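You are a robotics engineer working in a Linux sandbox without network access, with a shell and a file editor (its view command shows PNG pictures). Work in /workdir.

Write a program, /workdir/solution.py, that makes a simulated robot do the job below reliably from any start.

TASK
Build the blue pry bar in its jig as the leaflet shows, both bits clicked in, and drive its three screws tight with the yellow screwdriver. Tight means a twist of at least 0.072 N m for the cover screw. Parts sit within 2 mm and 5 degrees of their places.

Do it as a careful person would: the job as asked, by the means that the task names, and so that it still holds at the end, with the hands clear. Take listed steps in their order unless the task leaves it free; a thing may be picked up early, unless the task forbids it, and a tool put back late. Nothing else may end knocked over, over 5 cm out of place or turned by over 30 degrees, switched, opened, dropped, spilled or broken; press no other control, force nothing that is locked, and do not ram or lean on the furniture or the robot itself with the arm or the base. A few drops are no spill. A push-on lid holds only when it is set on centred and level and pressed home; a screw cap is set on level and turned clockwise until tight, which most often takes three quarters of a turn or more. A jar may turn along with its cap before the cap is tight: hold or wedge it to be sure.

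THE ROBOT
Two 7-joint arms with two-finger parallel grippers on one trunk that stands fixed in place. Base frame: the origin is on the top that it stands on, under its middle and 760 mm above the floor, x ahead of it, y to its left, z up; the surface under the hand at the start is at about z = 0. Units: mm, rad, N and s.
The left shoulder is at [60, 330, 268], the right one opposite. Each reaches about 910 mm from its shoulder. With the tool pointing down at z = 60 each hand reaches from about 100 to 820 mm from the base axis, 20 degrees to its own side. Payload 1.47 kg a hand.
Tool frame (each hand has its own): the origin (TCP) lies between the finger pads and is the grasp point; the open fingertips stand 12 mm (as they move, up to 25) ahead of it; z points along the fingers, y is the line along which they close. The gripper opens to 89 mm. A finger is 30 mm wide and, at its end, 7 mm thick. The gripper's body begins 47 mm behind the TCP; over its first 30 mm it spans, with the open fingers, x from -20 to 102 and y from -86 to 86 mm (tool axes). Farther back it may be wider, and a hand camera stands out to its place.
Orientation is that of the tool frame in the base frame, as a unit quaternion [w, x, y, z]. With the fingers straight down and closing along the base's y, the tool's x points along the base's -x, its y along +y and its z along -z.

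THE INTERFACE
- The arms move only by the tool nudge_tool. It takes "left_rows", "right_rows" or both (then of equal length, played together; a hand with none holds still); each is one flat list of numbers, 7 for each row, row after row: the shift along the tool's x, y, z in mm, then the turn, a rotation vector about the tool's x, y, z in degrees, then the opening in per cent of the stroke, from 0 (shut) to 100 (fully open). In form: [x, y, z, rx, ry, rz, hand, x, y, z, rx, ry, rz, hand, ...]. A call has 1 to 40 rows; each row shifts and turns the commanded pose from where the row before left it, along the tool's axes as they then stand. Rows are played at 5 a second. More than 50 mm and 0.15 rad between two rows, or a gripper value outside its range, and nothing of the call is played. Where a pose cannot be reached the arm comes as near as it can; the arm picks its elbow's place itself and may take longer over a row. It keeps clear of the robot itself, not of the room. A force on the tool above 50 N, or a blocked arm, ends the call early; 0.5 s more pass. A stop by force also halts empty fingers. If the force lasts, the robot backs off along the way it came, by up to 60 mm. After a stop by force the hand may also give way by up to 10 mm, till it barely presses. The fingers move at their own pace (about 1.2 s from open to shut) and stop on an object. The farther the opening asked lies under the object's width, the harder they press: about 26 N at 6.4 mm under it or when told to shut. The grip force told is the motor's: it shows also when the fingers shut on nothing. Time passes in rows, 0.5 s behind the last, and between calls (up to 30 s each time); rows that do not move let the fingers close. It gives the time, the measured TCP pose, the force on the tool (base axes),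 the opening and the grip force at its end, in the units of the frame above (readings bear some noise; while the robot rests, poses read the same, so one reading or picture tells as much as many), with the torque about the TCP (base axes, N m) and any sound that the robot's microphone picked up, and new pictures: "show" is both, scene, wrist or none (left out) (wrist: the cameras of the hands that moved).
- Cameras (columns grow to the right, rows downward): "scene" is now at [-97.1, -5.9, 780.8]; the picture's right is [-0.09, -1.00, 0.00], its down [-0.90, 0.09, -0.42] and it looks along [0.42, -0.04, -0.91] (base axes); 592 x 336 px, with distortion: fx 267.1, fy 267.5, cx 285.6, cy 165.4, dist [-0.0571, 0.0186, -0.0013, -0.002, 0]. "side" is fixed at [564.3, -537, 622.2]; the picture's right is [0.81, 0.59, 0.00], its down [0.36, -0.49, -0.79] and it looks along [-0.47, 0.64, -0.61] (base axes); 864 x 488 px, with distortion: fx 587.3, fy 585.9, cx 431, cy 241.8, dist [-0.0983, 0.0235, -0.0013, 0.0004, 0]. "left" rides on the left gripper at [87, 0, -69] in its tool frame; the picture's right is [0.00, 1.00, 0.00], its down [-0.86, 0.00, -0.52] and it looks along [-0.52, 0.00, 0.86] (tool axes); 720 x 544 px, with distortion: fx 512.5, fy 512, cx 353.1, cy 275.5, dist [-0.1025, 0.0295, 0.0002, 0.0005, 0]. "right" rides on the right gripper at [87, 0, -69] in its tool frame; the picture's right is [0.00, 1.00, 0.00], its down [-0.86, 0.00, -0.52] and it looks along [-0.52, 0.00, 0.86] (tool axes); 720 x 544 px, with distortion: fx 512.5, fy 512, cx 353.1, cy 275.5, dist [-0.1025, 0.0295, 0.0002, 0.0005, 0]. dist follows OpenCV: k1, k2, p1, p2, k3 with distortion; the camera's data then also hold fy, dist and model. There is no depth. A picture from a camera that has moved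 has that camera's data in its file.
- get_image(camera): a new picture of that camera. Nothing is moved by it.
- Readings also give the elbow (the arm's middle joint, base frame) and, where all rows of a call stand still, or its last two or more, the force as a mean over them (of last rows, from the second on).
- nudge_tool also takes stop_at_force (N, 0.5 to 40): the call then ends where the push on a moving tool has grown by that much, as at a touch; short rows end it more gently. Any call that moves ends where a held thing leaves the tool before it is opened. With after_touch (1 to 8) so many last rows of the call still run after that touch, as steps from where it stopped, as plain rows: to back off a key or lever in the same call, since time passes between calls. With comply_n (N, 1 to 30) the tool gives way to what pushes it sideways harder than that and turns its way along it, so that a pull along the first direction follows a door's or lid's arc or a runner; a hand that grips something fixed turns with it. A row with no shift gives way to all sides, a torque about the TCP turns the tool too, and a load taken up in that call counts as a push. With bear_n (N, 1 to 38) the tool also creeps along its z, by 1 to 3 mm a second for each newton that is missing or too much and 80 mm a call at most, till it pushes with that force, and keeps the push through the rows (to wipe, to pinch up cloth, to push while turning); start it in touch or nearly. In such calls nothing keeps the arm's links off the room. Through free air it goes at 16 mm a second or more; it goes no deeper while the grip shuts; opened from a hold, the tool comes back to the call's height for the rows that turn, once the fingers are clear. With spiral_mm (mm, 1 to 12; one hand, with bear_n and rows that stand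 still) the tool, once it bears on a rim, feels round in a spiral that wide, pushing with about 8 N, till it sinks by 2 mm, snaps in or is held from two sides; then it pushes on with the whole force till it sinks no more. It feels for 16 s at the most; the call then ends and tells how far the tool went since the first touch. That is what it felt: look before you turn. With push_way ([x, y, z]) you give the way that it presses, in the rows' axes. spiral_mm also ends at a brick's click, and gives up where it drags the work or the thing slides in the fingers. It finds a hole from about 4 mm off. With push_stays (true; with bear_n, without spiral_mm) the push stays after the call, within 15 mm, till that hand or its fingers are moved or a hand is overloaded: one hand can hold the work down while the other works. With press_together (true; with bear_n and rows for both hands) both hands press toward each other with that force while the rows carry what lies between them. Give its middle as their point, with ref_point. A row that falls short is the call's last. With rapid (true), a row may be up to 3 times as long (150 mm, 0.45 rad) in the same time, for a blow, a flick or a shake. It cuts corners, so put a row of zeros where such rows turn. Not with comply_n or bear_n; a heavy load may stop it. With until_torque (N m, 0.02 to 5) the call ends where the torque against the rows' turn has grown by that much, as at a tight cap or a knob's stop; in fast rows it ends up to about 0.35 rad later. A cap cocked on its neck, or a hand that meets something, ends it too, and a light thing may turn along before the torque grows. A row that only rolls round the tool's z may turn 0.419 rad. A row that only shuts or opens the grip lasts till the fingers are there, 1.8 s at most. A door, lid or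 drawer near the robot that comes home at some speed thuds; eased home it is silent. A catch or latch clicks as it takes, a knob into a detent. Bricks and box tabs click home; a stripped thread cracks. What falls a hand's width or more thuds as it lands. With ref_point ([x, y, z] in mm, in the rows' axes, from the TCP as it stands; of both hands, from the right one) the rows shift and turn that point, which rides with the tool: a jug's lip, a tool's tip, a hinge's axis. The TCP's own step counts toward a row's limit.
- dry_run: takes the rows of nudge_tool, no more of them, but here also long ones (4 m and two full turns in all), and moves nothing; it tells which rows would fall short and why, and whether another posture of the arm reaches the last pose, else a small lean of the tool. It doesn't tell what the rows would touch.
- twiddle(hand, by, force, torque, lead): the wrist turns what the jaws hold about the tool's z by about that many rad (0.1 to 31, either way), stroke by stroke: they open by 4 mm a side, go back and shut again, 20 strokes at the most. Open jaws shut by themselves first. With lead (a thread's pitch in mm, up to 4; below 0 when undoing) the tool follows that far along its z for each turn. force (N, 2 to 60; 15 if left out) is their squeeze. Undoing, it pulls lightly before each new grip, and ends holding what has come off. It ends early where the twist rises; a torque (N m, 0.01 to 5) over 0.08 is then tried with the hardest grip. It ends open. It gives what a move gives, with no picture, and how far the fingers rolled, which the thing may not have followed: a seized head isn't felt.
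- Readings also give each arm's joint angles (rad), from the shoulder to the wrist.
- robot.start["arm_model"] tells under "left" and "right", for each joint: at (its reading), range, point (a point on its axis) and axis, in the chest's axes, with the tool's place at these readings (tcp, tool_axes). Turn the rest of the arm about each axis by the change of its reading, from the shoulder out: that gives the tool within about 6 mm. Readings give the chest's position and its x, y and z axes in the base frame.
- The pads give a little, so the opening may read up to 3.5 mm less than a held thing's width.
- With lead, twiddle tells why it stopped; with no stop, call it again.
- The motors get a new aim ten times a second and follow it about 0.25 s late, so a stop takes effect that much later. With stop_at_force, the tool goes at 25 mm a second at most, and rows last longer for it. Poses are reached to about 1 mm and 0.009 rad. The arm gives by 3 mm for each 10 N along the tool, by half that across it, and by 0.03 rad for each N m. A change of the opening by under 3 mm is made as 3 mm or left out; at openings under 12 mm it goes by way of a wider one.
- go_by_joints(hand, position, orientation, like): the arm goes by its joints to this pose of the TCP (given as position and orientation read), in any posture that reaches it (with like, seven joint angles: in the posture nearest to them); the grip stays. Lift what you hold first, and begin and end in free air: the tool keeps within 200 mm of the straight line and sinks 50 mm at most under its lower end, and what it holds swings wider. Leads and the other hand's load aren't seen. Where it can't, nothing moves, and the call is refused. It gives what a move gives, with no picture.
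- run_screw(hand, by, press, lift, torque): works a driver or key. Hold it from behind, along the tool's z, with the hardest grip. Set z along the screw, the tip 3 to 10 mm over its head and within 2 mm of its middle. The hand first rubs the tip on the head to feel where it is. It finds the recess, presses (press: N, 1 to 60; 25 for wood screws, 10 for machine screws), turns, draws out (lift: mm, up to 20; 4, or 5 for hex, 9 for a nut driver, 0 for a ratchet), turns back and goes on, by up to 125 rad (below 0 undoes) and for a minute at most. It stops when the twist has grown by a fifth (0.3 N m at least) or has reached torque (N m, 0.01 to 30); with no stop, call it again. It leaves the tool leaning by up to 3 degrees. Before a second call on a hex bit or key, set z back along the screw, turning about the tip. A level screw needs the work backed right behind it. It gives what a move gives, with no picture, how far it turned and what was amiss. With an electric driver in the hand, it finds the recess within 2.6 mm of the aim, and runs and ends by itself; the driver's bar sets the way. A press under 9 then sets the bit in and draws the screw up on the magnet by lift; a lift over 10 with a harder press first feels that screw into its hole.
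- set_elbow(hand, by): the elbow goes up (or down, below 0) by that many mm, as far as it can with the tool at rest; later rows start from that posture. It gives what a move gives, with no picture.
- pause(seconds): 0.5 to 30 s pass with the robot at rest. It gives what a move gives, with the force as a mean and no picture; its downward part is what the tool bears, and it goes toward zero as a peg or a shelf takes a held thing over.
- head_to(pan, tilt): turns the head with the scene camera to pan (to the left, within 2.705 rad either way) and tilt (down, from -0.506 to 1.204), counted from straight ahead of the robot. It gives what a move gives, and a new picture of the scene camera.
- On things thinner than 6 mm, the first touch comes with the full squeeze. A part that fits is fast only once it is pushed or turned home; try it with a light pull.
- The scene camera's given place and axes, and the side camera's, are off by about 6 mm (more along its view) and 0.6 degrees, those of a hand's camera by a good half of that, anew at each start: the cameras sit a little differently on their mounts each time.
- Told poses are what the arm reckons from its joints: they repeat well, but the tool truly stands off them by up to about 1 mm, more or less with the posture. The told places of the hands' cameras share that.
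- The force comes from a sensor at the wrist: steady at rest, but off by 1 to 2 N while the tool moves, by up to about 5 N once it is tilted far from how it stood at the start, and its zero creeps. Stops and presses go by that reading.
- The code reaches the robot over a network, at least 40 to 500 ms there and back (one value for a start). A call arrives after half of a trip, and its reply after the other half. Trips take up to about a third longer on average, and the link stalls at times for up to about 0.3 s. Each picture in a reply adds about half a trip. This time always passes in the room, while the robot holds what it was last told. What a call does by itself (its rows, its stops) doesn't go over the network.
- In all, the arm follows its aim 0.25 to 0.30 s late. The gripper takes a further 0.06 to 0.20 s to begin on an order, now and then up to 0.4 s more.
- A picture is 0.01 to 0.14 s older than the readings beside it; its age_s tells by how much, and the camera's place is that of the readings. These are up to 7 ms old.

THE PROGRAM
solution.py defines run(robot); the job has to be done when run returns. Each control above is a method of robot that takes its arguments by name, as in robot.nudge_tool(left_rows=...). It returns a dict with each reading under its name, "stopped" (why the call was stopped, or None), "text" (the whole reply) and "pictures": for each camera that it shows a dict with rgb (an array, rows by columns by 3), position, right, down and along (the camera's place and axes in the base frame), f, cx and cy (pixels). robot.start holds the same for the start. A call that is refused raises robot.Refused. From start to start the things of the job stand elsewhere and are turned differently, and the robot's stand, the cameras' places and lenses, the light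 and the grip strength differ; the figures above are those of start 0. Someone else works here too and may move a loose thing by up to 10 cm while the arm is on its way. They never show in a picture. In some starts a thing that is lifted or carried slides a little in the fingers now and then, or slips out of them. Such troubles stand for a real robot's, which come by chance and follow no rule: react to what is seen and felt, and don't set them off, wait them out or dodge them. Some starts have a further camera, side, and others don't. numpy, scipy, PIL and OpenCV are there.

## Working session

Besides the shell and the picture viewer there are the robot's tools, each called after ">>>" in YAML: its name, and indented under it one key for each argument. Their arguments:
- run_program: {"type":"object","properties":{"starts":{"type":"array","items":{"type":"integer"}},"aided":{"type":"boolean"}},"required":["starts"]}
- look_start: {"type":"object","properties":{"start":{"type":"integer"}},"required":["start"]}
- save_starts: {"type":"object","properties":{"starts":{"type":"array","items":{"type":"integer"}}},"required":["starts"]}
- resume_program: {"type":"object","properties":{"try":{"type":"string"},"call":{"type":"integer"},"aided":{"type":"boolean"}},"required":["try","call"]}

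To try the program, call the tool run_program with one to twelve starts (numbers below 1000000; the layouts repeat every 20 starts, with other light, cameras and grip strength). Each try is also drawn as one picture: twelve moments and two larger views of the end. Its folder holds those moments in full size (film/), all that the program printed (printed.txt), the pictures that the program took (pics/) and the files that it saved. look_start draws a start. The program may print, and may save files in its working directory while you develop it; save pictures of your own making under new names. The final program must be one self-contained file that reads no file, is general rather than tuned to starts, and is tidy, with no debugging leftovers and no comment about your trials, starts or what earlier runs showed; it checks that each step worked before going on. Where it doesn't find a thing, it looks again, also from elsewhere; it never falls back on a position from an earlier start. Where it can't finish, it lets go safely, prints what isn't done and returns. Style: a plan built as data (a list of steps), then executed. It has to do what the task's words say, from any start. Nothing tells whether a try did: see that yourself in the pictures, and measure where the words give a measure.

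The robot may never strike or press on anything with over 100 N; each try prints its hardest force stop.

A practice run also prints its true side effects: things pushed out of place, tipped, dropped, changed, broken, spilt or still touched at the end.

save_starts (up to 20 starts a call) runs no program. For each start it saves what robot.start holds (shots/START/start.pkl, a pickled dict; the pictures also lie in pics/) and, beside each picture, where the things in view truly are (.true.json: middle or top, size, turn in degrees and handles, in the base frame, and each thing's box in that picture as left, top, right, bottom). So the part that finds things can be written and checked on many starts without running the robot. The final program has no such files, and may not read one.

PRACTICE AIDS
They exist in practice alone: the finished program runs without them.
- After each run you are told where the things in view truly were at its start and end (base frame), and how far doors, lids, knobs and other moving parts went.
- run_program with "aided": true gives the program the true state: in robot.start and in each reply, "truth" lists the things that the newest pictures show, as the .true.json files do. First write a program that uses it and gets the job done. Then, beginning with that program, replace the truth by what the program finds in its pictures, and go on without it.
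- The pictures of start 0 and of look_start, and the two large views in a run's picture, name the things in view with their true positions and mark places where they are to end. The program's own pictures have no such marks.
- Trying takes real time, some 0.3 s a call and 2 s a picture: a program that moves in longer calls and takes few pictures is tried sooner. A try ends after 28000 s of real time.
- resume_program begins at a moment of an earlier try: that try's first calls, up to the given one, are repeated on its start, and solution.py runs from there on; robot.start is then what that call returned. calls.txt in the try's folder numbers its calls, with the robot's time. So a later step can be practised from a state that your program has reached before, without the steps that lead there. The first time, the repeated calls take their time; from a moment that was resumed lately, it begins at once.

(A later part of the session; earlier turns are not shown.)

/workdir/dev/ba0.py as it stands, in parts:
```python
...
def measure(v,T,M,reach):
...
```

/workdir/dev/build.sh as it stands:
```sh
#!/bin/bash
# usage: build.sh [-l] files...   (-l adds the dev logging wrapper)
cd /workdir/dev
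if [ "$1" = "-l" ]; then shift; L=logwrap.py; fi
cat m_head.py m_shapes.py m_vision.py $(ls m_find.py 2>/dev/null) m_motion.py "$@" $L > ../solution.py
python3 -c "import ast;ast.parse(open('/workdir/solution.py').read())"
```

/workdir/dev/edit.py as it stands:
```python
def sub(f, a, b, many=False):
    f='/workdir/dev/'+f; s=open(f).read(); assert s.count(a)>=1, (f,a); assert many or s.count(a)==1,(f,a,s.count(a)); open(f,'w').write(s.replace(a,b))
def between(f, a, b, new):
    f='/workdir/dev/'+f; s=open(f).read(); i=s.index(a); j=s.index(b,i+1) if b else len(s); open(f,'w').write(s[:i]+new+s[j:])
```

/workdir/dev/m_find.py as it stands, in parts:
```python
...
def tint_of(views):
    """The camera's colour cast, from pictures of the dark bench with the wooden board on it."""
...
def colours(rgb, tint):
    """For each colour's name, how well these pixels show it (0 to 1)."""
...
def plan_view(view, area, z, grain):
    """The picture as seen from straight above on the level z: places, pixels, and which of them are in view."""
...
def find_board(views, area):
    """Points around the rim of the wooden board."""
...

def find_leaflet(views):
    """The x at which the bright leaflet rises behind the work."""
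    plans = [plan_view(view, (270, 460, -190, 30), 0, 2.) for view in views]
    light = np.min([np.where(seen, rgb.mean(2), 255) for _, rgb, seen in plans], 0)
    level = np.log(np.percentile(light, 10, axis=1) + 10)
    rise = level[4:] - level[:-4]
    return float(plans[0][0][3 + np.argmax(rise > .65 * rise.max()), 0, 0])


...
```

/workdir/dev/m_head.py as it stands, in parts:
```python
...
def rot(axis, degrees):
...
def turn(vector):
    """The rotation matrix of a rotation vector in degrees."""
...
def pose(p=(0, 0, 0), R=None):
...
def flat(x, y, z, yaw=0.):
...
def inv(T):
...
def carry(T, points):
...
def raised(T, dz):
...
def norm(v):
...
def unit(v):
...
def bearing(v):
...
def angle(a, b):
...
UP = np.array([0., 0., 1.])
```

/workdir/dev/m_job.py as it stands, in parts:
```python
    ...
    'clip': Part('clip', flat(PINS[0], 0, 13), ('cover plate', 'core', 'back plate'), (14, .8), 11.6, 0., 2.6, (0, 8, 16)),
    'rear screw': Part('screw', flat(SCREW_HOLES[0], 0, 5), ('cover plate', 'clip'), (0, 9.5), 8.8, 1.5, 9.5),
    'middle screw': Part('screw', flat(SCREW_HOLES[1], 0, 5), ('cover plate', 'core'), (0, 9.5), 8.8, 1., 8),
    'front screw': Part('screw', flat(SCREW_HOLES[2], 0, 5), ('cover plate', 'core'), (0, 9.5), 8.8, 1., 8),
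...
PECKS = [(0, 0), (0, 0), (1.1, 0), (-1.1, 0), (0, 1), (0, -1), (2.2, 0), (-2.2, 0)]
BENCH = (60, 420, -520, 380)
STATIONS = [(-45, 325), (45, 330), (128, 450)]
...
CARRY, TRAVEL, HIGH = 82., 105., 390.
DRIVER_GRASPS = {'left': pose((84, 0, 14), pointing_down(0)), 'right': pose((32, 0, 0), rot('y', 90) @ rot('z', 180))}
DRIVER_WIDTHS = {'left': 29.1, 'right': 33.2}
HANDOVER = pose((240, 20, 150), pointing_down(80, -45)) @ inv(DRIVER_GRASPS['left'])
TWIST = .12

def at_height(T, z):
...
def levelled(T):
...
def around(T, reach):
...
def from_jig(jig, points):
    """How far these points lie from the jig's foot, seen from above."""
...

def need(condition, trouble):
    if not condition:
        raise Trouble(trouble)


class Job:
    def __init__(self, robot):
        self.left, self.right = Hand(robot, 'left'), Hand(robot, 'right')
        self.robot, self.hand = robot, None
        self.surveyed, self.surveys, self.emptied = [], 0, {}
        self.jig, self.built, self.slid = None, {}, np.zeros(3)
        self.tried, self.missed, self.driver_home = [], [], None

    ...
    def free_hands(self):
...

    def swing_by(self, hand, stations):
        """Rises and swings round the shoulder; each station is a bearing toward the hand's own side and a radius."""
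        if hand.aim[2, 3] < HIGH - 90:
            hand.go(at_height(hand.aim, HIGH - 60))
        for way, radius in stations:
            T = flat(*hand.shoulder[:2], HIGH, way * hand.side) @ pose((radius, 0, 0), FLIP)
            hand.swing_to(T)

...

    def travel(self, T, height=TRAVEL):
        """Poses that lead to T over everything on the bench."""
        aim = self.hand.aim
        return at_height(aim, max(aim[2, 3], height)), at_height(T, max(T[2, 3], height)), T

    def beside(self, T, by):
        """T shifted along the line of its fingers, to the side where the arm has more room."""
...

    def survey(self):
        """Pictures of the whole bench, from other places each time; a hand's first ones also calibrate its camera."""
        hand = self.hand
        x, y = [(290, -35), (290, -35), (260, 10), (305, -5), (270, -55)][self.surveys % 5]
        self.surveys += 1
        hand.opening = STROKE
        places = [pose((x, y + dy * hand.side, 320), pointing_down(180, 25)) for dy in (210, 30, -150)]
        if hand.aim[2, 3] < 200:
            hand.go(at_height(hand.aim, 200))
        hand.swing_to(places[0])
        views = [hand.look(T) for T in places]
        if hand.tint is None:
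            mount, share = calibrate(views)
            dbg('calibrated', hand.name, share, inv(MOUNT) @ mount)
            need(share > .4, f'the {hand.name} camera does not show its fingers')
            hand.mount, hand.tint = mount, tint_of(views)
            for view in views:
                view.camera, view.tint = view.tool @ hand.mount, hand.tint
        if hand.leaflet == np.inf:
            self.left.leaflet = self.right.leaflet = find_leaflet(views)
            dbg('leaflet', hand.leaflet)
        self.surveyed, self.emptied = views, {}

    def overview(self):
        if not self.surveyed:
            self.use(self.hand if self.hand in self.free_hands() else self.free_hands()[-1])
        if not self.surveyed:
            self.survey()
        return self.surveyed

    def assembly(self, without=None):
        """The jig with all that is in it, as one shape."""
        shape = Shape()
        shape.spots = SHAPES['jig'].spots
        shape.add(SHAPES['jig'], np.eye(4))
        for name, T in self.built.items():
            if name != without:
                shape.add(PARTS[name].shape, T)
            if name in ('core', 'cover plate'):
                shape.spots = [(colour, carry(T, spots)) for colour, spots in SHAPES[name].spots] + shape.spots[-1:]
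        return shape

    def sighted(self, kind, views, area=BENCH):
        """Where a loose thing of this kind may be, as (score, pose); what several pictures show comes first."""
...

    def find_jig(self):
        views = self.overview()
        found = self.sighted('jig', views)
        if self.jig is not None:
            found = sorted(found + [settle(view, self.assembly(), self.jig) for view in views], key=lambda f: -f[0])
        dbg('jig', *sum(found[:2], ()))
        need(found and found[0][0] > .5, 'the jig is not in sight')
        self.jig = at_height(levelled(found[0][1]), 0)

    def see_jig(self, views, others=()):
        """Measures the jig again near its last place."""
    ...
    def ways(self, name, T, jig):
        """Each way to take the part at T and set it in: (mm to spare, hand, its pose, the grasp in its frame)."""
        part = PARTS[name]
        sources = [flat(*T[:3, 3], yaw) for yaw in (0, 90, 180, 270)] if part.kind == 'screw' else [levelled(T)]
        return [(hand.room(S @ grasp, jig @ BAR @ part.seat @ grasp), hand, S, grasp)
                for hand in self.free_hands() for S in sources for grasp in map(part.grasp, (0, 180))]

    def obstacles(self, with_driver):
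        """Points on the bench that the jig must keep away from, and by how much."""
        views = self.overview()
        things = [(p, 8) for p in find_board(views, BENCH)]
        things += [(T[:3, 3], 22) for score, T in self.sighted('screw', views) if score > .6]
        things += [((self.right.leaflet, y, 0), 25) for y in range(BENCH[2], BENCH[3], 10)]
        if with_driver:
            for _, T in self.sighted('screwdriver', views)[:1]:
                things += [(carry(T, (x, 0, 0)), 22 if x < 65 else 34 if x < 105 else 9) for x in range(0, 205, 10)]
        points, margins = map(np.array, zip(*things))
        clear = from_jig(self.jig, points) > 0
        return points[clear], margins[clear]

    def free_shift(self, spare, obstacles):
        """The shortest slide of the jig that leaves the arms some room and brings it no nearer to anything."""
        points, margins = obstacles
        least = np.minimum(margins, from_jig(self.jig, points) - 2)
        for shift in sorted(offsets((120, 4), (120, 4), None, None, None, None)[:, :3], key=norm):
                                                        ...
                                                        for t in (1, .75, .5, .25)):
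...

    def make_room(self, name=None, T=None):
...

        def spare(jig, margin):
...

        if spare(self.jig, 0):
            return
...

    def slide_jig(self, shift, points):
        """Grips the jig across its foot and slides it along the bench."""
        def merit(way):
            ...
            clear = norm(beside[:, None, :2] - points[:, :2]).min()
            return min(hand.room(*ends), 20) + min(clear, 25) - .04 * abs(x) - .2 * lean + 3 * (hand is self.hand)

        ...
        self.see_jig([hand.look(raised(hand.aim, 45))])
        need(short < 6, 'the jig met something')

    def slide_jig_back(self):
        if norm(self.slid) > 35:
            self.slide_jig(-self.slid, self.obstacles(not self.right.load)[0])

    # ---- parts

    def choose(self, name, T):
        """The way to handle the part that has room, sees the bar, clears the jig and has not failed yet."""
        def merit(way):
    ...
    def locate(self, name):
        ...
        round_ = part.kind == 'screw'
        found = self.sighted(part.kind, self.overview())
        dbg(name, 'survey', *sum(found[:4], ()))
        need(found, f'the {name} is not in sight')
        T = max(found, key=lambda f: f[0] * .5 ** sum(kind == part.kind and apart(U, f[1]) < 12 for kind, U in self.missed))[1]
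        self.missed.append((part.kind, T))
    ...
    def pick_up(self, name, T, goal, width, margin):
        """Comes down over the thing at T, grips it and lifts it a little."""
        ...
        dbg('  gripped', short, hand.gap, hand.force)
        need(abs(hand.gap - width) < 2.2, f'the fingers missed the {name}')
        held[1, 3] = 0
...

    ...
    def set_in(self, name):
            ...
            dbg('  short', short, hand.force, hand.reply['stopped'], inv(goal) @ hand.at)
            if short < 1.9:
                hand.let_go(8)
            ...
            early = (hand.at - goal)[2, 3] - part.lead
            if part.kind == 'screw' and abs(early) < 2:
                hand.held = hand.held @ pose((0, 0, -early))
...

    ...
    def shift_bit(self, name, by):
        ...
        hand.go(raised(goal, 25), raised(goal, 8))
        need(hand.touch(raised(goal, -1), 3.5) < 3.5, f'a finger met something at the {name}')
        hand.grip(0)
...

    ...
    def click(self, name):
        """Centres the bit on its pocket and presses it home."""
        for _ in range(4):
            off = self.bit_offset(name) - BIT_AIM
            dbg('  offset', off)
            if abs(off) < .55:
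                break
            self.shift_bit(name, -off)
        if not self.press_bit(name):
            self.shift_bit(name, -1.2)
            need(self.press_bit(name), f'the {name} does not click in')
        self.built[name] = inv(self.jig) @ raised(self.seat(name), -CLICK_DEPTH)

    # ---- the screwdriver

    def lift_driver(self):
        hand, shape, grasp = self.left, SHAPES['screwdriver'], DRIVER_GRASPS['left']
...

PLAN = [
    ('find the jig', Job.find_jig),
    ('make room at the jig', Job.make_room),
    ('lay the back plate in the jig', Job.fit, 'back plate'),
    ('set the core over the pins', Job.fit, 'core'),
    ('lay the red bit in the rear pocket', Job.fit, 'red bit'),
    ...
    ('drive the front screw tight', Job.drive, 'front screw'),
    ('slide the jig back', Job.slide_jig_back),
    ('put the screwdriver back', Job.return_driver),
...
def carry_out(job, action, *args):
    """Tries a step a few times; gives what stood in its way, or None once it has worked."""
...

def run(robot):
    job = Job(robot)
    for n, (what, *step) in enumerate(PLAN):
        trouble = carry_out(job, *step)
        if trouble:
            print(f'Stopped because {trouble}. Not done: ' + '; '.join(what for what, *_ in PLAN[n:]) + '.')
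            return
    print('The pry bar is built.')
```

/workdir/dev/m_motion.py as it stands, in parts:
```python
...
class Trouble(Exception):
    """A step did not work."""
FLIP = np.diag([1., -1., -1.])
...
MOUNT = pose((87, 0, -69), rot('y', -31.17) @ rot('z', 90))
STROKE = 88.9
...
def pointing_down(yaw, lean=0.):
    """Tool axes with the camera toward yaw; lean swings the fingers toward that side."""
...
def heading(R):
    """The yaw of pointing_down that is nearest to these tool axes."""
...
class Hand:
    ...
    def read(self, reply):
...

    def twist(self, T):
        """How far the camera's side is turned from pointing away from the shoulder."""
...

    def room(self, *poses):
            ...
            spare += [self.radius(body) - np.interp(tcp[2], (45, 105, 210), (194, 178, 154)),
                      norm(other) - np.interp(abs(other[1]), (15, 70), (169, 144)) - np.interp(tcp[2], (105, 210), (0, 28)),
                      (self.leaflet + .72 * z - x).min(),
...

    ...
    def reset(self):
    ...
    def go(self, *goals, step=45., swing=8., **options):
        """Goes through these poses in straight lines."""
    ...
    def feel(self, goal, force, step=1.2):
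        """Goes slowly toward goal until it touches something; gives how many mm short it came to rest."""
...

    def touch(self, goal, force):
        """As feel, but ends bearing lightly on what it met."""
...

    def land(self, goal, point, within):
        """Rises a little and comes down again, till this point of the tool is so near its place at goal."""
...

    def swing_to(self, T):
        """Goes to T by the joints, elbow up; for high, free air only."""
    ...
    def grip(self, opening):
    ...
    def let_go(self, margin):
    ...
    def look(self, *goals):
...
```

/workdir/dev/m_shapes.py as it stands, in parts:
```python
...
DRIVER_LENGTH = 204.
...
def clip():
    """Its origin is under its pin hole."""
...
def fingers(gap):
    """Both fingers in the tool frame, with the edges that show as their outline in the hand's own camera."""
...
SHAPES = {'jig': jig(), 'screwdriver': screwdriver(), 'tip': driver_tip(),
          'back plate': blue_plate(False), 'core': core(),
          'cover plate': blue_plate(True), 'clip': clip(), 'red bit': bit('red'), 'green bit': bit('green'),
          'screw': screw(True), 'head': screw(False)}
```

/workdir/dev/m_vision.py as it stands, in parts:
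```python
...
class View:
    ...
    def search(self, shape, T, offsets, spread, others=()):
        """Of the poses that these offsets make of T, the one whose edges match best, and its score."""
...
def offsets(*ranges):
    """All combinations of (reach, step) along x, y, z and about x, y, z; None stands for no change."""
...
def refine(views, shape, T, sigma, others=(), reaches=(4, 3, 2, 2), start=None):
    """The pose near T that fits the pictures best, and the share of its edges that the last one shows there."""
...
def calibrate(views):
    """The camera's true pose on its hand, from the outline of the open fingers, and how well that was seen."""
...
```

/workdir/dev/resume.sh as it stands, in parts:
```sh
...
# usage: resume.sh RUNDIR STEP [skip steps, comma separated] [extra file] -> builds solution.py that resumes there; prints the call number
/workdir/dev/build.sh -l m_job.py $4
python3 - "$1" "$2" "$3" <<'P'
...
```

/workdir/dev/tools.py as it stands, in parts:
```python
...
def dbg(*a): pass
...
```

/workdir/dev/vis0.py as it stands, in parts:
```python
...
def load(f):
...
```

View /tmp/a.png

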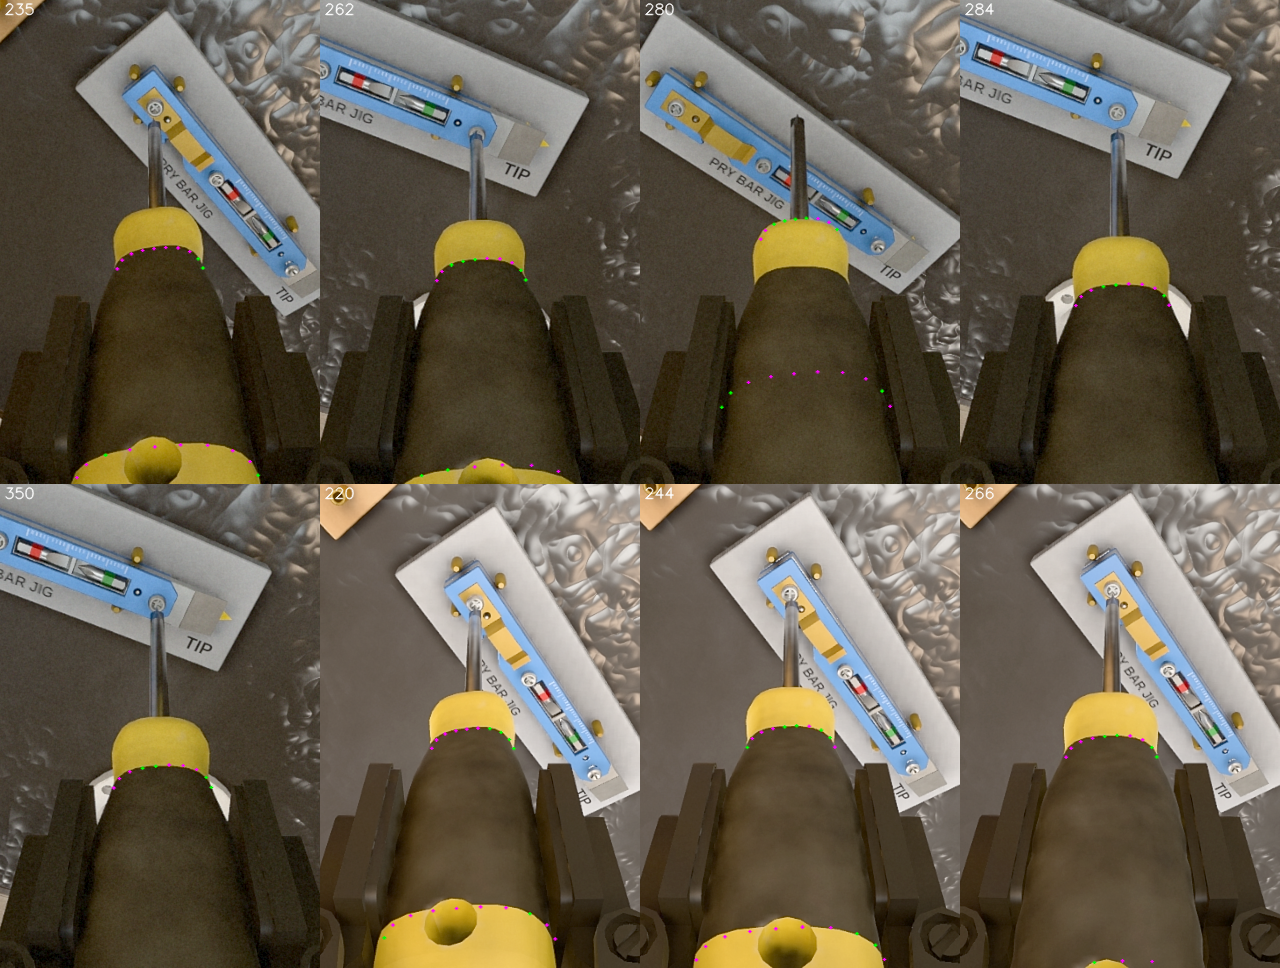

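```bash
cd /workdir; cp dev/m_job.py dev/m_job_v2.py; cat > /tmp/e.py <<'P'
exec(open('/workdir/dev/edit.py').read())
J='m_job.py'
between(J,"DRIVER_GRASPS = {","TWIST = .12",'''DRIVER_GRASPS = {'left': pose((84, 0, 14), pointing_down(0)), 'right': pose((42, 0, 14), pointing_down(0)),
                 'butt': pose((30, 0, 0), rot('y', 90) @ rot('z', 180))}
DRIVER_WIDTH, DRIVER_HEIGHT = 31., 240.
MEETING = np.array([270., 0., 190.])
''')
sub(J,'''def need(condition''','''def driver_outline(T):
    """Points along the lying screwdriver, and the room that it and the fingers at its neck need there."""
    return [(carry(T, (x, 0, 0)), 22 if x < 65 else 34 if x < 105 else 9) for x in range(0, 205, 10)]


def need(condition''')
sub(J,"self.tried, self.missed, self.driver_home = [], [], None","self.tried, self.missed, self.turned, self.driver_home = [], [], {}, None")
between(J,"    def swing_by(self","    def travel(self",'''    def other(self, hand):
        return self.left if hand is self.right else self.right

    def swing_by(self, hand, stations):
        """Rises and swings round the shoulder, elbow up."""
        if hand.aim[2, 3] < HIGH - 90:
            inward = unit((hand.shoulder - hand.aim[:3, 3]) * (1, 1, 0)) * max(0, hand.radius(hand.aim[:3, 3]) - 540)
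            hand.go(at_height(hand.aim, max(hand.aim[2, 3], CARRY)), at_height(pose(inward) @ hand.aim, HIGH - 60))
        for way, radius in stations:
            hand.swing_to(hand.station(way, radius, HIGH))

    def park(self, hand):
        """Takes the hand out of the other's way; with the screwdriver in it, it stays low over the bench."""
        if hand is self.hand:
            self.hand = None
        if hand.load and not hand.parked:
            hand.go(at_height(hand.aim, DRIVER_HEIGHT), hand.station(30, 310, DRIVER_HEIGHT), step=30)
        elif not hand.parked:
            way = hand.side * bearing(hand.aim[:3, 3] - hand.shoulder)
            self.swing_by(hand, [s for s in STATIONS if s[0] > way - 30])
        hand.parked = True

    def use(self, hand):
        """Parks the other hand and brings this one over the bench."""
        if hand is not self.hand:
            self.park(self.other(hand))
            if not hand.load:
                self.swing_by(hand, STATIONS[hand.parked::-1])
            self.hand, hand.parked = hand, False

''')
between(J,"    def survey(self):","    def assembly(",'''    def survey(self):
        """Pictures of the whole bench, from other places each time."""
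        hand = self.hand
        x, y = [(290, -40), (290, -40), (260, 10), (305, -10), (270, -65)][self.surveys % 5]
        self.surveys += 1
        hand.opening = 0 if hand.load else STROKE
        places = [pose((x, y + dy * hand.side, 320), pointing_down(180, 25)) for dy in (225, 40, -145)]
        if hand.aim[2, 3] < DRIVER_HEIGHT:
            hand.go(at_height(hand.aim, DRIVER_HEIGHT if hand.load else 200))
        hand.swing_to(places[0])
        self.surveyed, self.emptied = [hand.look(T) for T in places], {}
        for view in self.surveyed if hand.load else ():
            view.blinds.append((SHAPES[hand.load], view.tool @ hand.held))
        return self.surveyed

    def check_camera(self, name):
        """Measures how the hand's camera is mounted and how it shows colours."""
        hand = getattr(self, name)
        self.use(hand)
        views = self.survey()
        mount, share = calibrate(views)
        dbg('calibrated', hand.name, share, inv(MOUNT) @ mount)
        need(share > .4, f'the {name} camera does not show its fingers')
        hand.mount, hand.tint = mount, tint_of(views)
        for view in views:
            view.camera, view.tint = view.tool @ hand.mount, hand.tint
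        self.left.leaflet = self.right.leaflet = find_leaflet(views)
        dbg('leaflet', hand.leaflet)

    def overview(self):
        self.use(self.hand or self.right)
        return self.surveyed or self.survey()

''')
sub(J,'''    def find_jig(self):
''','''    def sight(self, kind):
        """As sighted, in the survey; where that shows nothing clearly, the other hand looks as well."""
        found = self.sighted(kind, self.overview())
        if not found or found[0][0] < .5:
            self.use(self.other(self.hand))
            found = sorted(found + self.sighted(kind, self.survey()), key=lambda f: -f[0])
        dbg(kind, 'survey', *sum(found[:4], ()))
        need(found and found[0][0] > .2, f'the {kind} is not in sight')
        return found

    def find_jig(self):
''')
sub(J,'''        found = self.sighted(part.kind, self.overview())
        dbg(name, 'survey', *sum(found[:4], ()))
        need(found, f'the {name} is not in sight')
''','''        found = self.sight(part.kind)
''')
sub(J,'''                for hand in self.free_hands() for S in sources''','''                for hand in (self.left, self.right) for S in sources''')
between(J,"    def obstacles(self","    def free_shift",'''    def obstacles(self, with_driver):
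        """Points on the bench that the jig must keep away from, and by how much."""
        views = self.overview()
        things = [(p, 8) for p in find_board(views, BENCH)]
        things += [(T[:3, 3], 22) for score, T in self.sighted('screw', views) if score > .6]
        things += [((self.right.leaflet, y, 0), 25) for y in range(BENCH[2], BENCH[3], 10)]
        for _, T in self.sighted('screwdriver', views)[:with_driver]:
            things += driver_outline(T)
        points, margins = map(np.array, zip(*things))
        clear = from_jig(self.jig, points) > 0
        return points[clear], margins[clear]

''')
between(J,"        if spare(self.jig, 0):","    def slide_jig(self",'''        for _ in range(4):
            if spare(self.jig, 0):
                return
            obstacles = self.obstacles(True)
            shift = self.free_shift(spare, obstacles)
            dbg('shift', shift)
            if shift is None:
                need(self.free_shift(spare, self.obstacles(False)) is not None, 'there is no room to work at the jig')
                self.set_driver_aside()
            else:
                self.slide_jig(shift, obstacles[0])
        raise Trouble('the jig does not come to where there is room')

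''')
sub(J,"- .04 * abs(x) - .2 * lean","- .1 * abs(x) - .2 * lean")
sub(J,"        need(short < 6, 'the jig met something')","        need(short < max(10, norm(shift) / 2), 'the jig met something')")
between(J,"    def slide_jig_back","    # ---- parts",'''    def slide_jig_back(self):
        """Undoes the jig's slide where that was long or took it to the screwdriver's place."""
        in_the_way = self.driver_home is not None and any(from_jig(self.jig, p) < room - 4
                                                          for p, room in driver_outline(self.driver_home))
        if norm(self.slid) > (12 if in_the_way else 35):
            self.slide_jig(-self.slid, self.obstacles(not self.right.load)[0])

''')
# screws
sub(J,"(0, 9.5), 8.8, 1.5, 9.5)","(0, 9.5), 8.8, 1.5, 9.5, (0, 10))")
sub(J,"(0, 9.5), 8.8, 1., 8)","(0, 9.5), 8.8, 1., 8, (0, 10))",True)
sub(J,"            if short < 1.9:","            if short < (4 if part.kind == 'screw' else 1.9):")
sub(J,"abs(early) < 2:","abs(early) < 3.5:")
# bits
sub(J,"need(hand.touch(raised(goal, -1), 3.5)","need(hand.feel(raised(goal, -1), 3.5)")
sub(J,"            if abs(off) < .55:","            if -.8 < off < .55:")
between('m_motion.py',"    def touch(self","    def land(self","")
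sub('m_motion.py','''    def twist(self, T):''','''    def station(self, way, radius, z):
        """The pose, fingers down, at this bearing toward the hand's own side and this radius from its shoulder."""
        return flat(*self.shoulder[:2], z, way * self.side) @ pose((radius, 0, 0), FLIP)

    def twist(self, T):''')
sub('m_motion.py',"                      norm(other) - ","                      self.radius(wrist) - np.interp(wrist[2], (190, 290, 457), (215, 185, 150)),\n                      norm(other) - ")
between(J,"    # ---- the screwdriver","PLAN = [",'''    # ---- handing over

    def meeting(self, giver, grasp):
        """The giver's pose at which both hands lean toward the thing, each from its own side."""
        K = giver.held @ grasp
        spread = angle(K[:3, 2], UP)
        poses = [pose(R=pointing_down(yaw * giver.side, -spread / 2) @ rot('z', -side))
                 for yaw in (80, 90, 100) for side in ([bearing(K[:3, 2])] if spread < 135 else (0, 180))]
        poses = [pose(MEETING - carry(G, K[:3, 3] / 2)) @ G for G in poses]
        return max(((min(giver.room(G), self.other(giver).room(G @ K)), G) for G in poses), key=lambda m: m[0])

    def hand_over(self, grasp, width, measure):
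        """Passes what the working hand holds to the other; measure gives its pose from the two hands' pictures."""
        giver, taker = self.hand, self.other(self.hand)
        room, offer = self.meeting(giver, grasp)
        dbg('meeting', giver.name, room, offer)
        clear = max(giver.aim[2, 3], 130)
        giver.go(at_height(giver.aim, clear), pose((*offer[:2, 3], clear), pointing_down(heading(offer[:3, :3]))), offer, step=30)
        goal = giver.at @ giver.held @ grasp
        try:
            self.swing_by(taker, STATIONS[1:2])
            taker.parked, taker.opening = False, width + 28
            taker.swing_to(pose((290, 210 * taker.side, 300), pointing_down(heading(goal[:3, :3]))))
            taker.go(goal @ pose((0, 0, -80)))
            thing = measure(giver, taker, grasp)
            goal = thing @ grasp
            taker.go(goal @ pose((0, 0, -40)))
            need(taker.feel(goal, 5, 2) < 4, f'a finger met the {giver.load}')
            held = inv(taker.at) @ thing
            taker.grip(0)
            dbg('  taken', taker.gap, taker.force)
            need(abs(taker.gap - width) < 1.5 + width / 8, f'the fingers missed the {giver.load}')
            held[1, 3] = 0
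            taker.load, taker.held, taker.source = giver.load, held, giver.source
            self.hand = taker
        finally:
            free = self.other(self.hand)
            free.let_go(26)
            free.go(free.aim @ pose((0, 0, -80)), step=15)
            self.park(free)
        taker.go(pose((*taker.aim[:2, 3], DRIVER_HEIGHT), pointing_down(heading(taker.aim[:3, :3]))), step=20)

    def lay_down(self, T):
        """Lays what the working hand holds at T."""
        hand = self.hand
        goal = T @ inv(hand.held)
        hand.go(*self.travel(raised(goal, 14), 80 if hand.load == 'screwdriver' else CARRY), step=25)
        hand.feel(raised(goal, -2), 3.5)
        hand.let_go(14 if hand.load == 'screwdriver' else 8)
        hand.go(raised(hand.aim, 30), step=8)
        self.surveyed = []

    # ---- the screwdriver

    def driving(self):
        """Whether the right hand holds the screwdriver along its fingers."""
        return self.right.load == 'screwdriver' and self.right.held[2, 0] > .7

    def lift_driver(self, hands):
        """Picks the screwdriver up from above, with the first of these hands that reaches it."""
        T = at_height(levelled(self.sight('screwdriver')[0][1]), 16)
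        hand = next((h for h in hands if h.room(T @ DRIVER_GRASPS[h.name]) > 0), hands[-1])
        shape, grasp = SHAPES['screwdriver'], DRIVER_GRASPS[hand.name]
        self.use(hand)
        hand.opening = STROKE
        first = hand.look(*self.travel(self.beside(at_height(T @ pose((54, 0, 0), FLIP), 150), 30)))
        found = self.sighted('screwdriver', [first], around(T, 250))
        dbg('  first', *sum(found[:2], ()))
        need(found and found[0][0] > .2, 'the screwdriver is not where it was')
        hand.opening = 52
        second = hand.look(at_height(levelled(found[0][1]) @ pose((34, 0, 0), FLIP), 80))
        T, share = refine([first, second], shape, found[0][1], (3, 3, 3, .01, 3, 3))
        dbg('  second', share, T)
        need(share > .25, 'the screwdriver is not where it was')
        hand.go(raised(levelled(T) @ grasp, 50))
        self.surveyed = []
        self.pick_up('screwdriver', T, levelled(T) @ grasp, DRIVER_WIDTH, 14)
        if self.driver_home is None:
            self.driver_home = T

    def set_driver_aside(self):
        """Lays the screwdriver on bare bench to the right of the work."""
        hand, grasp = self.right, DRIVER_GRASPS['right']
        self.use(hand)
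        hand.opening = STROKE
        views = [hand.look(*self.travel(pose((x, y, 320), pointing_down(180, 25)))) for x, y in ((340, -380), (290, -480))]
        clearance = bare_bench(views, (100, 440, -640, -300))

        def room(T):
            return min(hand.room(T @ grasp), *(min(clearance(p), from_jig(self.jig, p)) - r for p, r in driver_outline(T)))

        place = max((flat(x, y, 16) for x in range(150, 240, 10) for y in range(-580, -360, 5)), key=room)
        dbg('aside', place, room(place))
        need(room(place) > 0, 'there is no place to lay the screwdriver aside')
        self.lift_driver([hand])
        self.lay_down(place)

    def see_driver(self, giver, taker, grasp):
        """The offered screwdriver's pose, as seen by the hand that has it across its fingers or is about to."""
        hand = taker if self.driving() else giver
        shape, view, T = SHAPES['screwdriver'], hand.look(), giver.at @ giver.held
        others = [(fingers(self.other(hand).gap), self.other(hand).at)]
        start = view.search(shape, T, offsets((12, 1.5), (2, 1), (3, 1.5), None, (6, 1.5), None), 3, others)[0]
        T, share = max((refine([view], shape, T, (4, 1.5, 1.5, .01, 2, 1), others, (6, 4, 3, 2, 2), S) for S in (T, start)),
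                       key=lambda t: t[1])
        dbg('  driver', share, inv(giver.at @ giver.held) @ T)
        need(share > .2, 'the screwdriver is not in the fingers')
        return T

    def pass_driver_back(self):
        """Hands the screwdriver from the right hand to the left, which grips it clear of the other's fingers."""
        self.use(self.right)
        fingertips = carry(inv(self.right.held), (0, 0, 25))[0]
        self.hand_over(pose((max(0, fingertips - 62), 0, 0)) @ DRIVER_GRASPS['left'], DRIVER_WIDTH, self.see_driver)

    def take_driver(self):
        """Gets the screwdriver into the right hand, along its fingers, or back to its place there if it has crept."""
        if self.driving():
            tip = carry(self.right.held, (DRIVER_LENGTH, 0, 0))
            if tip[2] > 152 and norm(tip[:2]) < 16:
                return self.use(self.right)
            self.pass_driver_back()
        else:
            self.lift_driver([self.left, self.right])
        if self.hand is self.right:
            half_turn = pose(R=rot('x', 180))
            self.hand_over(half_turn @ DRIVER_GRASPS['left'], DRIVER_WIDTH, self.see_driver)
            self.left.held = self.left.held @ half_turn
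        self.hand_over(DRIVER_GRASPS['butt'], DRIVER_WIDTH, self.see_driver)

    def note_tip(self, tip):
        """Takes the screwdriver to run from between the pads to this point of the tool frame."""
        axis = unit(tip)
        self.right.held = pose(tip - DRIVER_LENGTH * axis, turn(np.degrees(np.cross(UP, axis))) @ DRIVER_GRASPS['butt'][:3, :3].T)

    def aim_at(self, name):
        """Lines the screwdriver's point up with the screw's head in the picture, and goes along that line till they touch."""
        hand = self.right
        eye, tip = hand.mount[:3, 3], carry(hand.held, (DRIVER_LENGTH, 0, 0))

        def before(distance):
            head = carry(self.jig @ self.built[name], (0, 0, 15 - min(3, self.turned[name] / 8)))
            R = pointing_down(bearing(head - hand.shoulder))
            return pose(head - R @ (tip + distance * unit(tip - eye)), R)

        for _ in range(4):
            view = hand.look(*self.travel(before(22), before(22)[2, 3]))
            need(hand.gap > DRIVER_WIDTH - 6, 'the screwdriver has left the fingers')
            T = view.search(SHAPES['tip'], view.tool @ pose(tip * UP), offsets((24, .4), (4, .4), None, None, None, None), 1)[0]
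            T, share = refine([view], SHAPES['tip'], T, (1, 1, .01, .01, .01, .01), reaches=(2, 2))
            dbg('  tip', share, (inv(view.tool) @ T)[:3, 3], tip)
            need(share > .4, "the screwdriver's point is not in sight")
            last, tip = tip, (inv(view.tool) @ T)[:3, 3]
            self.note_tip(tip)
            self.see_jig([view], [(SHAPES['screwdriver'], view.tool @ hand.held)])
            if norm(tip - last) < 1:
                break
        hand.go(before(18))
        hand.land(before(18), tip, .6)
        beyond = 26 - hand.feel(before(-26), 2.5)
        dbg('  touched', beyond, hand.force, carry(inv(hand.at) @ before(0), tip))
        need(hand.reply['stopped'], f'the screwdriver does not meet the {name}')
        tip = tip - beyond * unit(tip - eye)
        self.note_tip(tip)
        hand.go(raised(before(0), 7))
        hand.land(raised(before(0), 7), tip, .7)

    def drive(self, name):
        """Turns the screw till the twist is reached, and aims afresh to feel that it holds."""
        hand, stops = self.right, 0
        self.turned.setdefault(name, 0)
        for _ in range(9):
            self.take_driver()
            self.aim_at(name)
            reply = self.robot.run_screw(hand='right', by=60, press=10, lift=4, torque=TWIST)
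            hand.read(reply)
            hand.reset()
            dbg('  turned', reply['turned'], reply['stopped'], carry(hand.at @ hand.held, (DRIVER_LENGTH, 0, 0)), angle(hand.at[:3, 2], -UP), hand.gap)
            hand.go(raised(hand.aim, 22), step=6)
            self.turned[name] += reply['turned']
            tight = 'twist has grown' in (reply['stopped'] or '')
            stops = stops + 1 if tight and reply['turned'] < 1.5 else int(tight)
            if stops == (2 if self.turned[name] > 15 else 4):
                return
        raise Trouble(f'the {name} does not come tight')

    def return_driver(self):
        """Lays the screwdriver where it was found, and looks whether it lies there."""
        for _ in range(3 if self.driver_home is not None else 0):
            if self.driving():
                self.pass_driver_back()
            else:
                off = inv(self.driver_home) @ self.sight('screwdriver')[0][1]
                dbg('  home', off)
                if norm(carry(off, (100, 0, 0))[:2] - (100, 0)) < 25 and abs(bearing(off[:3, 0])) < 15:
                    return
                self.lift_driver([self.left, self.right])
            self.lay_down(self.driver_home)
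        need(self.driver_home is None, 'the screwdriver does not stay in its place')

    def clear_hands(self):
        for hand in (self.left, self.right):
            self.park(hand)

    # ---- after trouble

    def recover(self):
        """Puts down what is still held, unless it is the screwdriver ready for work, and finds the jig afresh."""
        hand = self.hand
        if hand and hand.load:
            hand.grip(0)
        if hand and hand.load and hand.gap < 3:
            hand.load = None
        if hand and not hand.load:
            hand.let_go(8)
            hand.go(raised(hand.aim, 30), step=8)
        elif hand and not (hand is self.right and self.driving()):
            self.lay_down(hand.source)
        self.surveyed = []
        if self.right.tint is not None:
            self.find_jig()


''')
sub(J,"    ('find the jig', Job.find_jig),","    ('check the left camera', Job.check_camera, 'left'),\n    ('check the right camera', Job.check_camera, 'right'),\n    ('find the jig', Job.find_jig),")
sub(J,"    ('slide the jig back',","]\nTIDYING = [\n    ('slide the jig back',")
between(J,"def run(robot):",None,'''def run(robot):
    job, undone = Job(robot), []
    for plan in (PLAN, TIDYING):
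        for n, (what, *step) in enumerate(plan):
            trouble = carry_out(job, *step)
            if trouble:
                print(f'Could not {what}: {trouble}.')
                undone += [what] if plan is TIDYING else [later for later, *_ in plan[n:]]
                if plan is PLAN:
                    carry_out(job, Job.recover)
                    break
    print('Not done: ' + '; '.join(undone) + '.' if undone else 'The pry bar is built.')
''')
sub(J,"        need(abs(hand.gap - width) < 2.2, f'the fingers missed the {name}')","        need(abs(hand.gap - width) < max(2.2, width / 8), f'the fingers missed the {name}')")
sub('m_find.py','''def find_leaflet(''','''def bare_bench(views, area):
    """A function that gives how far a point lies from anything that is brighter than the bench in every picture."""
    plans = [plan_view(view, area, 8, 2.) for view in views]
    light = np.min([np.where(seen, rgb.max(2), 255) for _, rgb, seen in plans], 0)
    bare = cv2.medianBlur(np.uint8(light < 1.8 * np.percentile(light, 30)), 3)
    distance = 2 * cv2.distanceTransform(bare, cv2.DIST_L2, 3)
    return lambda p: distance[tuple(np.clip((p[:2] - area[::2]) // 2, 0, np.array(bare.shape) - 1).astype(int))]


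def find_leaflet(''')
P
python3 /tmp/e.py && dev/build.sh -l m_job.py && cat > /tmp/t.py <<'P'
exec(open('/workdir/dev/tools.py').read())
class Rb:
    start=pickle.load(open('/workdir/shots/0/start.pkl','rb'))
j=Job(Rb); j.left.leaflet=j.right.leaflet=316
half=pose(R=rot('x',180))
for giver,g0,g1 in ((j.left,DRIVER_GRASPS['left'],DRIVER_GRASPS['butt']),(j.right,DRIVER_GRASPS['butt'],DRIVER_GRASPS['left']),(j.right,DRIVER_GRASPS['right'],half@DRIVER_GRASPS['left'])):
    giver.held=inv(g0); room,G=j.meeting(giver,g1); K=G@giver.held@g1
    print(giver.name,'%.0f'%room,G[:3,3].round(),G[:3,2].round(2),G[:3,0].round(2),'tw %.0f'%giver.twist(G),'|',K[:3,3].round(),K[:3,2].round(2),K[:3,0].round(2),'tw %.0f'%j.other(giver).twist(K),'tip',carry(G@giver.held,(204,0,0)).round())
P
python3 /tmp/t.py
```

```text
left 55 [274.  24. 176.] [-0.12 -0.7  -0.71] [ 0.12  0.7  -0.71] tw 135 | [266. -24. 204.] [ 0.12  0.7  -0.71] [0.12 0.7  0.71] tw 24 tip [287.  97.  81.]
right 55 [266. -24. 204.] [ 0.12  0.7  -0.71] [0.12 0.7  0.71] tw 24 | [274.  24. 176.] [-0.12 -0.7  -0.71] [ 0.12  0.7  -0.71] tw 135 tip [287.  97.  81.]
right 6 [270. -14. 169.] [-0.  1. -0.] [0. 0. 1.] tw 34 | [270.  14. 211.] [ 0. -1.  0.] [0. 0. 1.] tw -34 tip [270.   0. 331.]
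```

```bash
cd /workdir; cat > /tmp/e.py <<'P'
exec(open('/workdir/dev/edit.py').read())
J='m_job.py'
sub(J,"BENCH = (60, 420, -520, 380)","BENCH = (60, 420, -560, 380)")
sub(J,"for x in range(150, 240, 10) for y in range(-580, -360, 5))","for x in range(150, 220, 10) for y in range(-510, -380, 5))")
sub(J,"hand.feel(before(-26), 2.5)","hand.feel(before(-26), 3.5)")
sub(J,'''            self.pass_driver_back()
        else:
            self.lift_driver([self.left, self.right])''','''            self.pass_driver_back()
        elif not self.left.load:
            self.lift_driver([self.left, self.right])''')
sub(J,'''                self.pass_driver_back()
            else:
                off''','''                self.pass_driver_back()
            elif not self.left.load:
                off''')
sub(J,"        elif hand and not (hand is self.right and self.driving()):","        elif hand and not self.driving() and hand.room(hand.source @ inv(hand.held)) > -15:")
P
python3 /tmp/e.py && dev/build.sh -l m_job.py && python3 -m pyflakes solution.py 2>/dev/null | head
```

```text
(no output)
```

>>> run_program:
  starts: [104,113,110,101]

```text
start 104: the program ran to its end; ended at 171 s after 61 calls; force stops 0; side effects: none; picture: runs/029_start104/film.png
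truly, at the start (base frame, mm): pry bar jig middle [185.0, -250.0, 15.0], turned -90.0 degrees; pry bar back plate middle [181.0, 39.0, 24.0], turned -88.0 degrees; pry bar core middle [224.0, 35.0, 19.0], turned -88.0 degrees; pry bar cover plate middle [265.0, 42.0, 17.0], turned -88.0 degrees; pocket clip middle [137.0, 106.0, 19.0], turned -88.0 degrees; red banded bit middle [139.0, 52.0, 19.0], turned -88.0 degrees; green banded bit middle [140.0, 21.0, 19.0], turned -88.0 degrees; cover screw middle [147.0, -109.0, 8.0], turned 80.0 degrees; cover screw middle [177.0, -118.0, 8.0], turned 8.0 degrees; cover screw middle [144.0, -68.0, 18.0], turned -88.0 degrees; threadlocker cap middle [535.0, -480.0, 67.0], turned -80.0 degrees; threadlocker stick middle [535.0, -480.0, 34.0], turned -80.0 degrees; two millimetre hex bit middle [448.0, -532.0, 23.0], turned 0.0 degrees; size eight star bit middle [422.0, -532.0, 23.0], turned 0.0 degrees; two and a half millimetre hex bit middle [448.0, -556.0, 23.0], turned 0.0 degrees; size ten star bit middle [422.0, -556.0, 23.0], turned 0.0 degrees
truly, at the end (base frame, mm): pry bar jig middle [185.0, -250.0, 15.0], turned -90.0 degrees; pry bar back plate middle [181.0, 39.0, 24.0], turned -88.0 degrees; pry bar core middle [224.0, 35.0, 19.0], turned -88.0 degrees; pry bar cover plate middle [265.0, 42.0, 17.0], turned -88.0 degrees; pocket clip middle [137.0, 106.0, 19.0], turned -88.0 degrees; red banded bit middle [139.0, 52.0, 19.0], turned -88.0 degrees; green banded bit middle [140.0, 21.0, 19.0], turned -88.0 degrees; cover screw middle [147.0, -109.0, 8.0], turned 80.0 degrees; cover screw middle [177.0, -118.0, 8.0], turned 8.0 degrees; cover screw middle [144.0, -68.0, 18.0], turned -88.0 degrees
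truly, parts that move: calliper slide slides from 0 (shut) to 100 (open) mm: -0 at the start, -0 to -0 on the way, -0 at the end; kitchen scale tare button slides from 0 (shut) to 2 (open) mm: -0 at the start, -0 to -0 on the way, -0 at the end
Could not make room at the jig: there is no place to lay the screwdriver aside.
Not done: make room at the jig; lay the back plate in the jig; set the core over the pins; lay the red bit in the rear pocket; click the red bit in; lay the green bit in the front pocket; click the green bit in; set the cover plate over the pins; set the clip on the rear pin; set the rear screw in its hole; set the middle screw in its hole; set the front screw in its hole; drive the rear screw tight; drive the middle screw tight; drive the front screw tight.

start 113: the program ran to its end; ended at 1147 s after 354 calls; force stops 0; side effects: none; picture: runs/029_start113/film.png
truly, at the start (base frame, mm): pry bar jig middle [235.0, -150.0, 15.0], turned -90.0 degrees; pry bar back plate middle [238.0, 118.0, 24.0], turned -85.0 degrees; pry bar core middle [280.0, 116.0, 19.0], turned -85.0 degrees; pry bar cover plate middle [321.0, 126.0, 17.0], turned -85.0 degrees; pocket clip middle [190.0, 183.0, 19.0], turned -85.0 degrees; red banded bit middle [195.0, 129.0, 19.0], turned -85.0 degrees; green banded bit middle [197.0, 98.0, 19.0], turned -85.0 degrees; cover screw middle [200.0, 65.0, 18.0], turned -85.0 degrees; cover screw middle [203.0, 37.0, 18.0], turned -85.0 degrees; cover screw middle [206.0, 9.0, 18.0], turned -85.0 degrees; pry bar leaflet middle [475.0, -50.0, 133.0], turned -90.0 degrees; cross screwdriver middle [327.0, -213.0, 15.0], turned -91.0 degrees; threadlocker cap middle [585.0, -380.0, 67.0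], turned -80.0 degrees; steel parts dish middle [360.0, 355.0, 21.0], turned -90.0 degrees; threadlocker stick middle [585.0, -380.0, 34.0], turned -80.0 degrees; bunch of keys middle [630.0, -10.0, 3.0], turned -60.0 degrees
truly, at the end (base frame, mm): pry bar jig middle [235.0, -150.0, 15.0], turned -90.0 degrees; pry bar back plate middle [235.0, -137.0, 30.0], turned -90.0 degrees; pry bar core middle [235.0, -151.0, 29.0], turned -90.0 degrees; pry bar cover plate middle [235.0, -137.0, 33.0], turned -90.0 degrees; pocket clip middle [235.0, -91.0, 38.0], turned -91.0 degrees; red banded bit middle [235.0, -147.0, 30.0], turned -90.0 degrees; green banded bit middle [235.0, -176.0, 30.0], turned -90.0 degrees; cover screw middle [235.0, -125.0, 31.0], turned -29.0 degrees; cover screw middle [234.0, -207.0, 31.0], turned -28.0 degrees; cover screw middle [235.0, -71.0, 32.0], turned 161.0 degrees
truly, parts that move: kitchen scale tare button slides from 0 (shut) to 2 (open) mm: -0 at the start, -0 to -0 on the way, -0 at the end; calliper slide slides from 0 (shut) to 100 (open) mm: -0 at the start, -0 to -0 on the way, -0 at the end
The pry bar is built.

start 110: the program ran to its end; ended at 173 s after 59 calls; force stops 0; side effects: none; picture: runs/029_start110/film.png
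truly, at the start (base frame, mm): pry bar jig middle [167.0, -279.0, 15.0], turned 96.0 degrees; pry bar back plate middle [196.0, 19.0, 24.0], turned -94.0 degrees; pry bar core middle [246.0, -35.0, 19.0], turned -90.0 degrees; pry bar cover plate middle [288.0, -30.0, 17.0], turned -90.0 degrees; pocket clip middle [162.0, 39.0, 19.0], turned -90.0 degrees; red banded bit middle [162.0, -15.0, 19.0], turned -90.0 degrees; green banded bit middle [162.0, -46.0, 19.0], turned -90.0 degrees; cover screw middle [162.0, -79.0, 18.0], turned -90.0 degrees; cover screw middle [162.0, -107.0, 18.0], turned -90.0 degrees; cover screw middle [144.0, -146.0, 16.0], turned -70.0 degrees; pry bar leaflet middle [425.0, -200.0, 133.0], turned -90.0 degrees; threadlocker cap middle [535.0, -530.0, 67.0], turned -80.0 degrees; wallet middle [610.0, -30.0, 9.0], turned -83.0 degrees; size eight star bit middle [422.0, -582.0, 23.0], turned 0.0 degrees; cross screwdriver middle [258.0, -371.0, 15.0], turned -91.0 degrees; two millimetre hex bit middle [448.0, -582.0, 23.0], turned 0.0 degrees
truly, at the end (base frame, mm): pry bar jig middle [167.0, -279.0, 15.0], turned 96.0 degrees; pry bar back plate middle [196.0, 19.0, 24.0], turned -94.0 degrees; pry bar core middle [246.0, -35.0, 19.0], turned -90.0 degrees; pry bar cover plate middle [288.0, -30.0, 17.0], turned -90.0 degrees; pocket clip middle [162.0, 39.0, 19.0], turned -90.0 degrees; red banded bit middle [162.0, -15.0, 19.0], turned -90.0 degrees; green banded bit middle [162.0, -46.0, 19.0], turned -90.0 degrees; cover screw middle [162.0, -79.0, 18.0], turned -90.0 degrees; cover screw middle [162.0, -107.0, 18.0], turned -90.0 degrees; cover screw middle [144.0, -146.0, 16.0], turned -70.0 degrees
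truly, parts that move: calliper slide slides from 0 (shut) to 100 (open) mm: -0 at the start, -0 to -0 on the way, -0 at the end; kitchen scale tare button slides from 0 (shut) to 2 (open) mm: -0 at the start, -0 to -0 on the way, -0 at the end
Could not make room at the jig: there is no place to lay the screwdriver aside.
Not done: make room at the jig; lay the back plate in the jig; set the core over the pins; lay the red bit in the rear pocket; click the red bit in; lay the green bit in the front pocket; click the green bit in; set the cover plate over the pins; set the clip on the rear pin; set the rear screw in its hole; set the middle screw in its hole; set the front screw in its hole; drive the rear screw tight; drive the middle screw tight; drive the front screw tight.

start 101: the program ran to its end; ended at 1172 s after 364 calls; force stops 0; side effects: none; picture: runs/029_start101/film.png
truly, at the start (base frame, mm): pry bar jig middle [235.0, -200.0, 15.0], turned -90.0 degrees; pry bar back plate middle [333.0, 129.0, 27.0], turned 99.0 degrees; pry bar core middle [287.0, 69.0, 19.0], turned -90.0 degrees; pry bar cover plate middle [329.0, 75.0, 17.0], turned -90.0 degrees; pocket clip middle [203.0, 144.0, 19.0], turned -90.0 degrees; red banded bit middle [203.0, 90.0, 19.0], turned -90.0 degrees; green banded bit middle [203.0, 59.0, 19.0], turned -90.0 degrees; cover screw middle [203.0, 26.0, 18.0], turned -90.0 degrees; cover screw middle [203.0, -2.0, 18.0], turned -90.0 degrees; cover screw middle [202.0, -30.0, 18.0], turned -90.0 degrees; pry bar leaflet middle [475.0, -100.0, 133.0], turned -90.0 degrees; cross screwdriver middle [337.0, -257.0, 15.0], turned -86.0 degrees; parts board middle [266.0, 69.0, 11.0], turned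 -90.0 degrees; steel parts dish middle [360.0, 305.0, 21.0], turned -90.0 degrees; wallet middle [660.0, 70.0, 9.0], turned -83.0 degrees; threadlocker cap middle [585.0, -430.0, 67.0], turned -80.0 degrees
truly, at the end (base frame, mm): pry bar jig middle [235.0, -200.0, 15.0], turned -90.0 degrees; pry bar back plate middle [235.0, -187.0, 30.0], turned -90.0 degrees; pry bar core middle [235.0, -200.0, 29.0], turned -91.0 degrees; pry bar cover plate middle [235.0, -187.0, 33.0], turned -91.0 degrees; pocket clip middle [236.0, -141.0, 38.0], turned -90.0 degrees; red banded bit middle [235.0, -197.0, 30.0], turned -91.0 degrees; green banded bit middle [235.0, -226.0, 30.0], turned -91.0 degrees; cover screw middle [235.0, -257.0, 31.0], turned 148.0 degrees; cover screw middle [235.0, -121.0, 32.0], turned 164.0 degrees; cover screw middle [235.0, -175.0, 31.0], turned 153.0 degrees
truly, parts that move: calliper slide slides from 0 (shut) to 100 (open) mm: -0 at the start, -0 to -0 on the way, -0 at the end; kitchen scale tare button slides from 0 (shut) to 2 (open) mm: -0 at the start, -0 to -0 on the way, -0 at the end
The pry bar is built.
```

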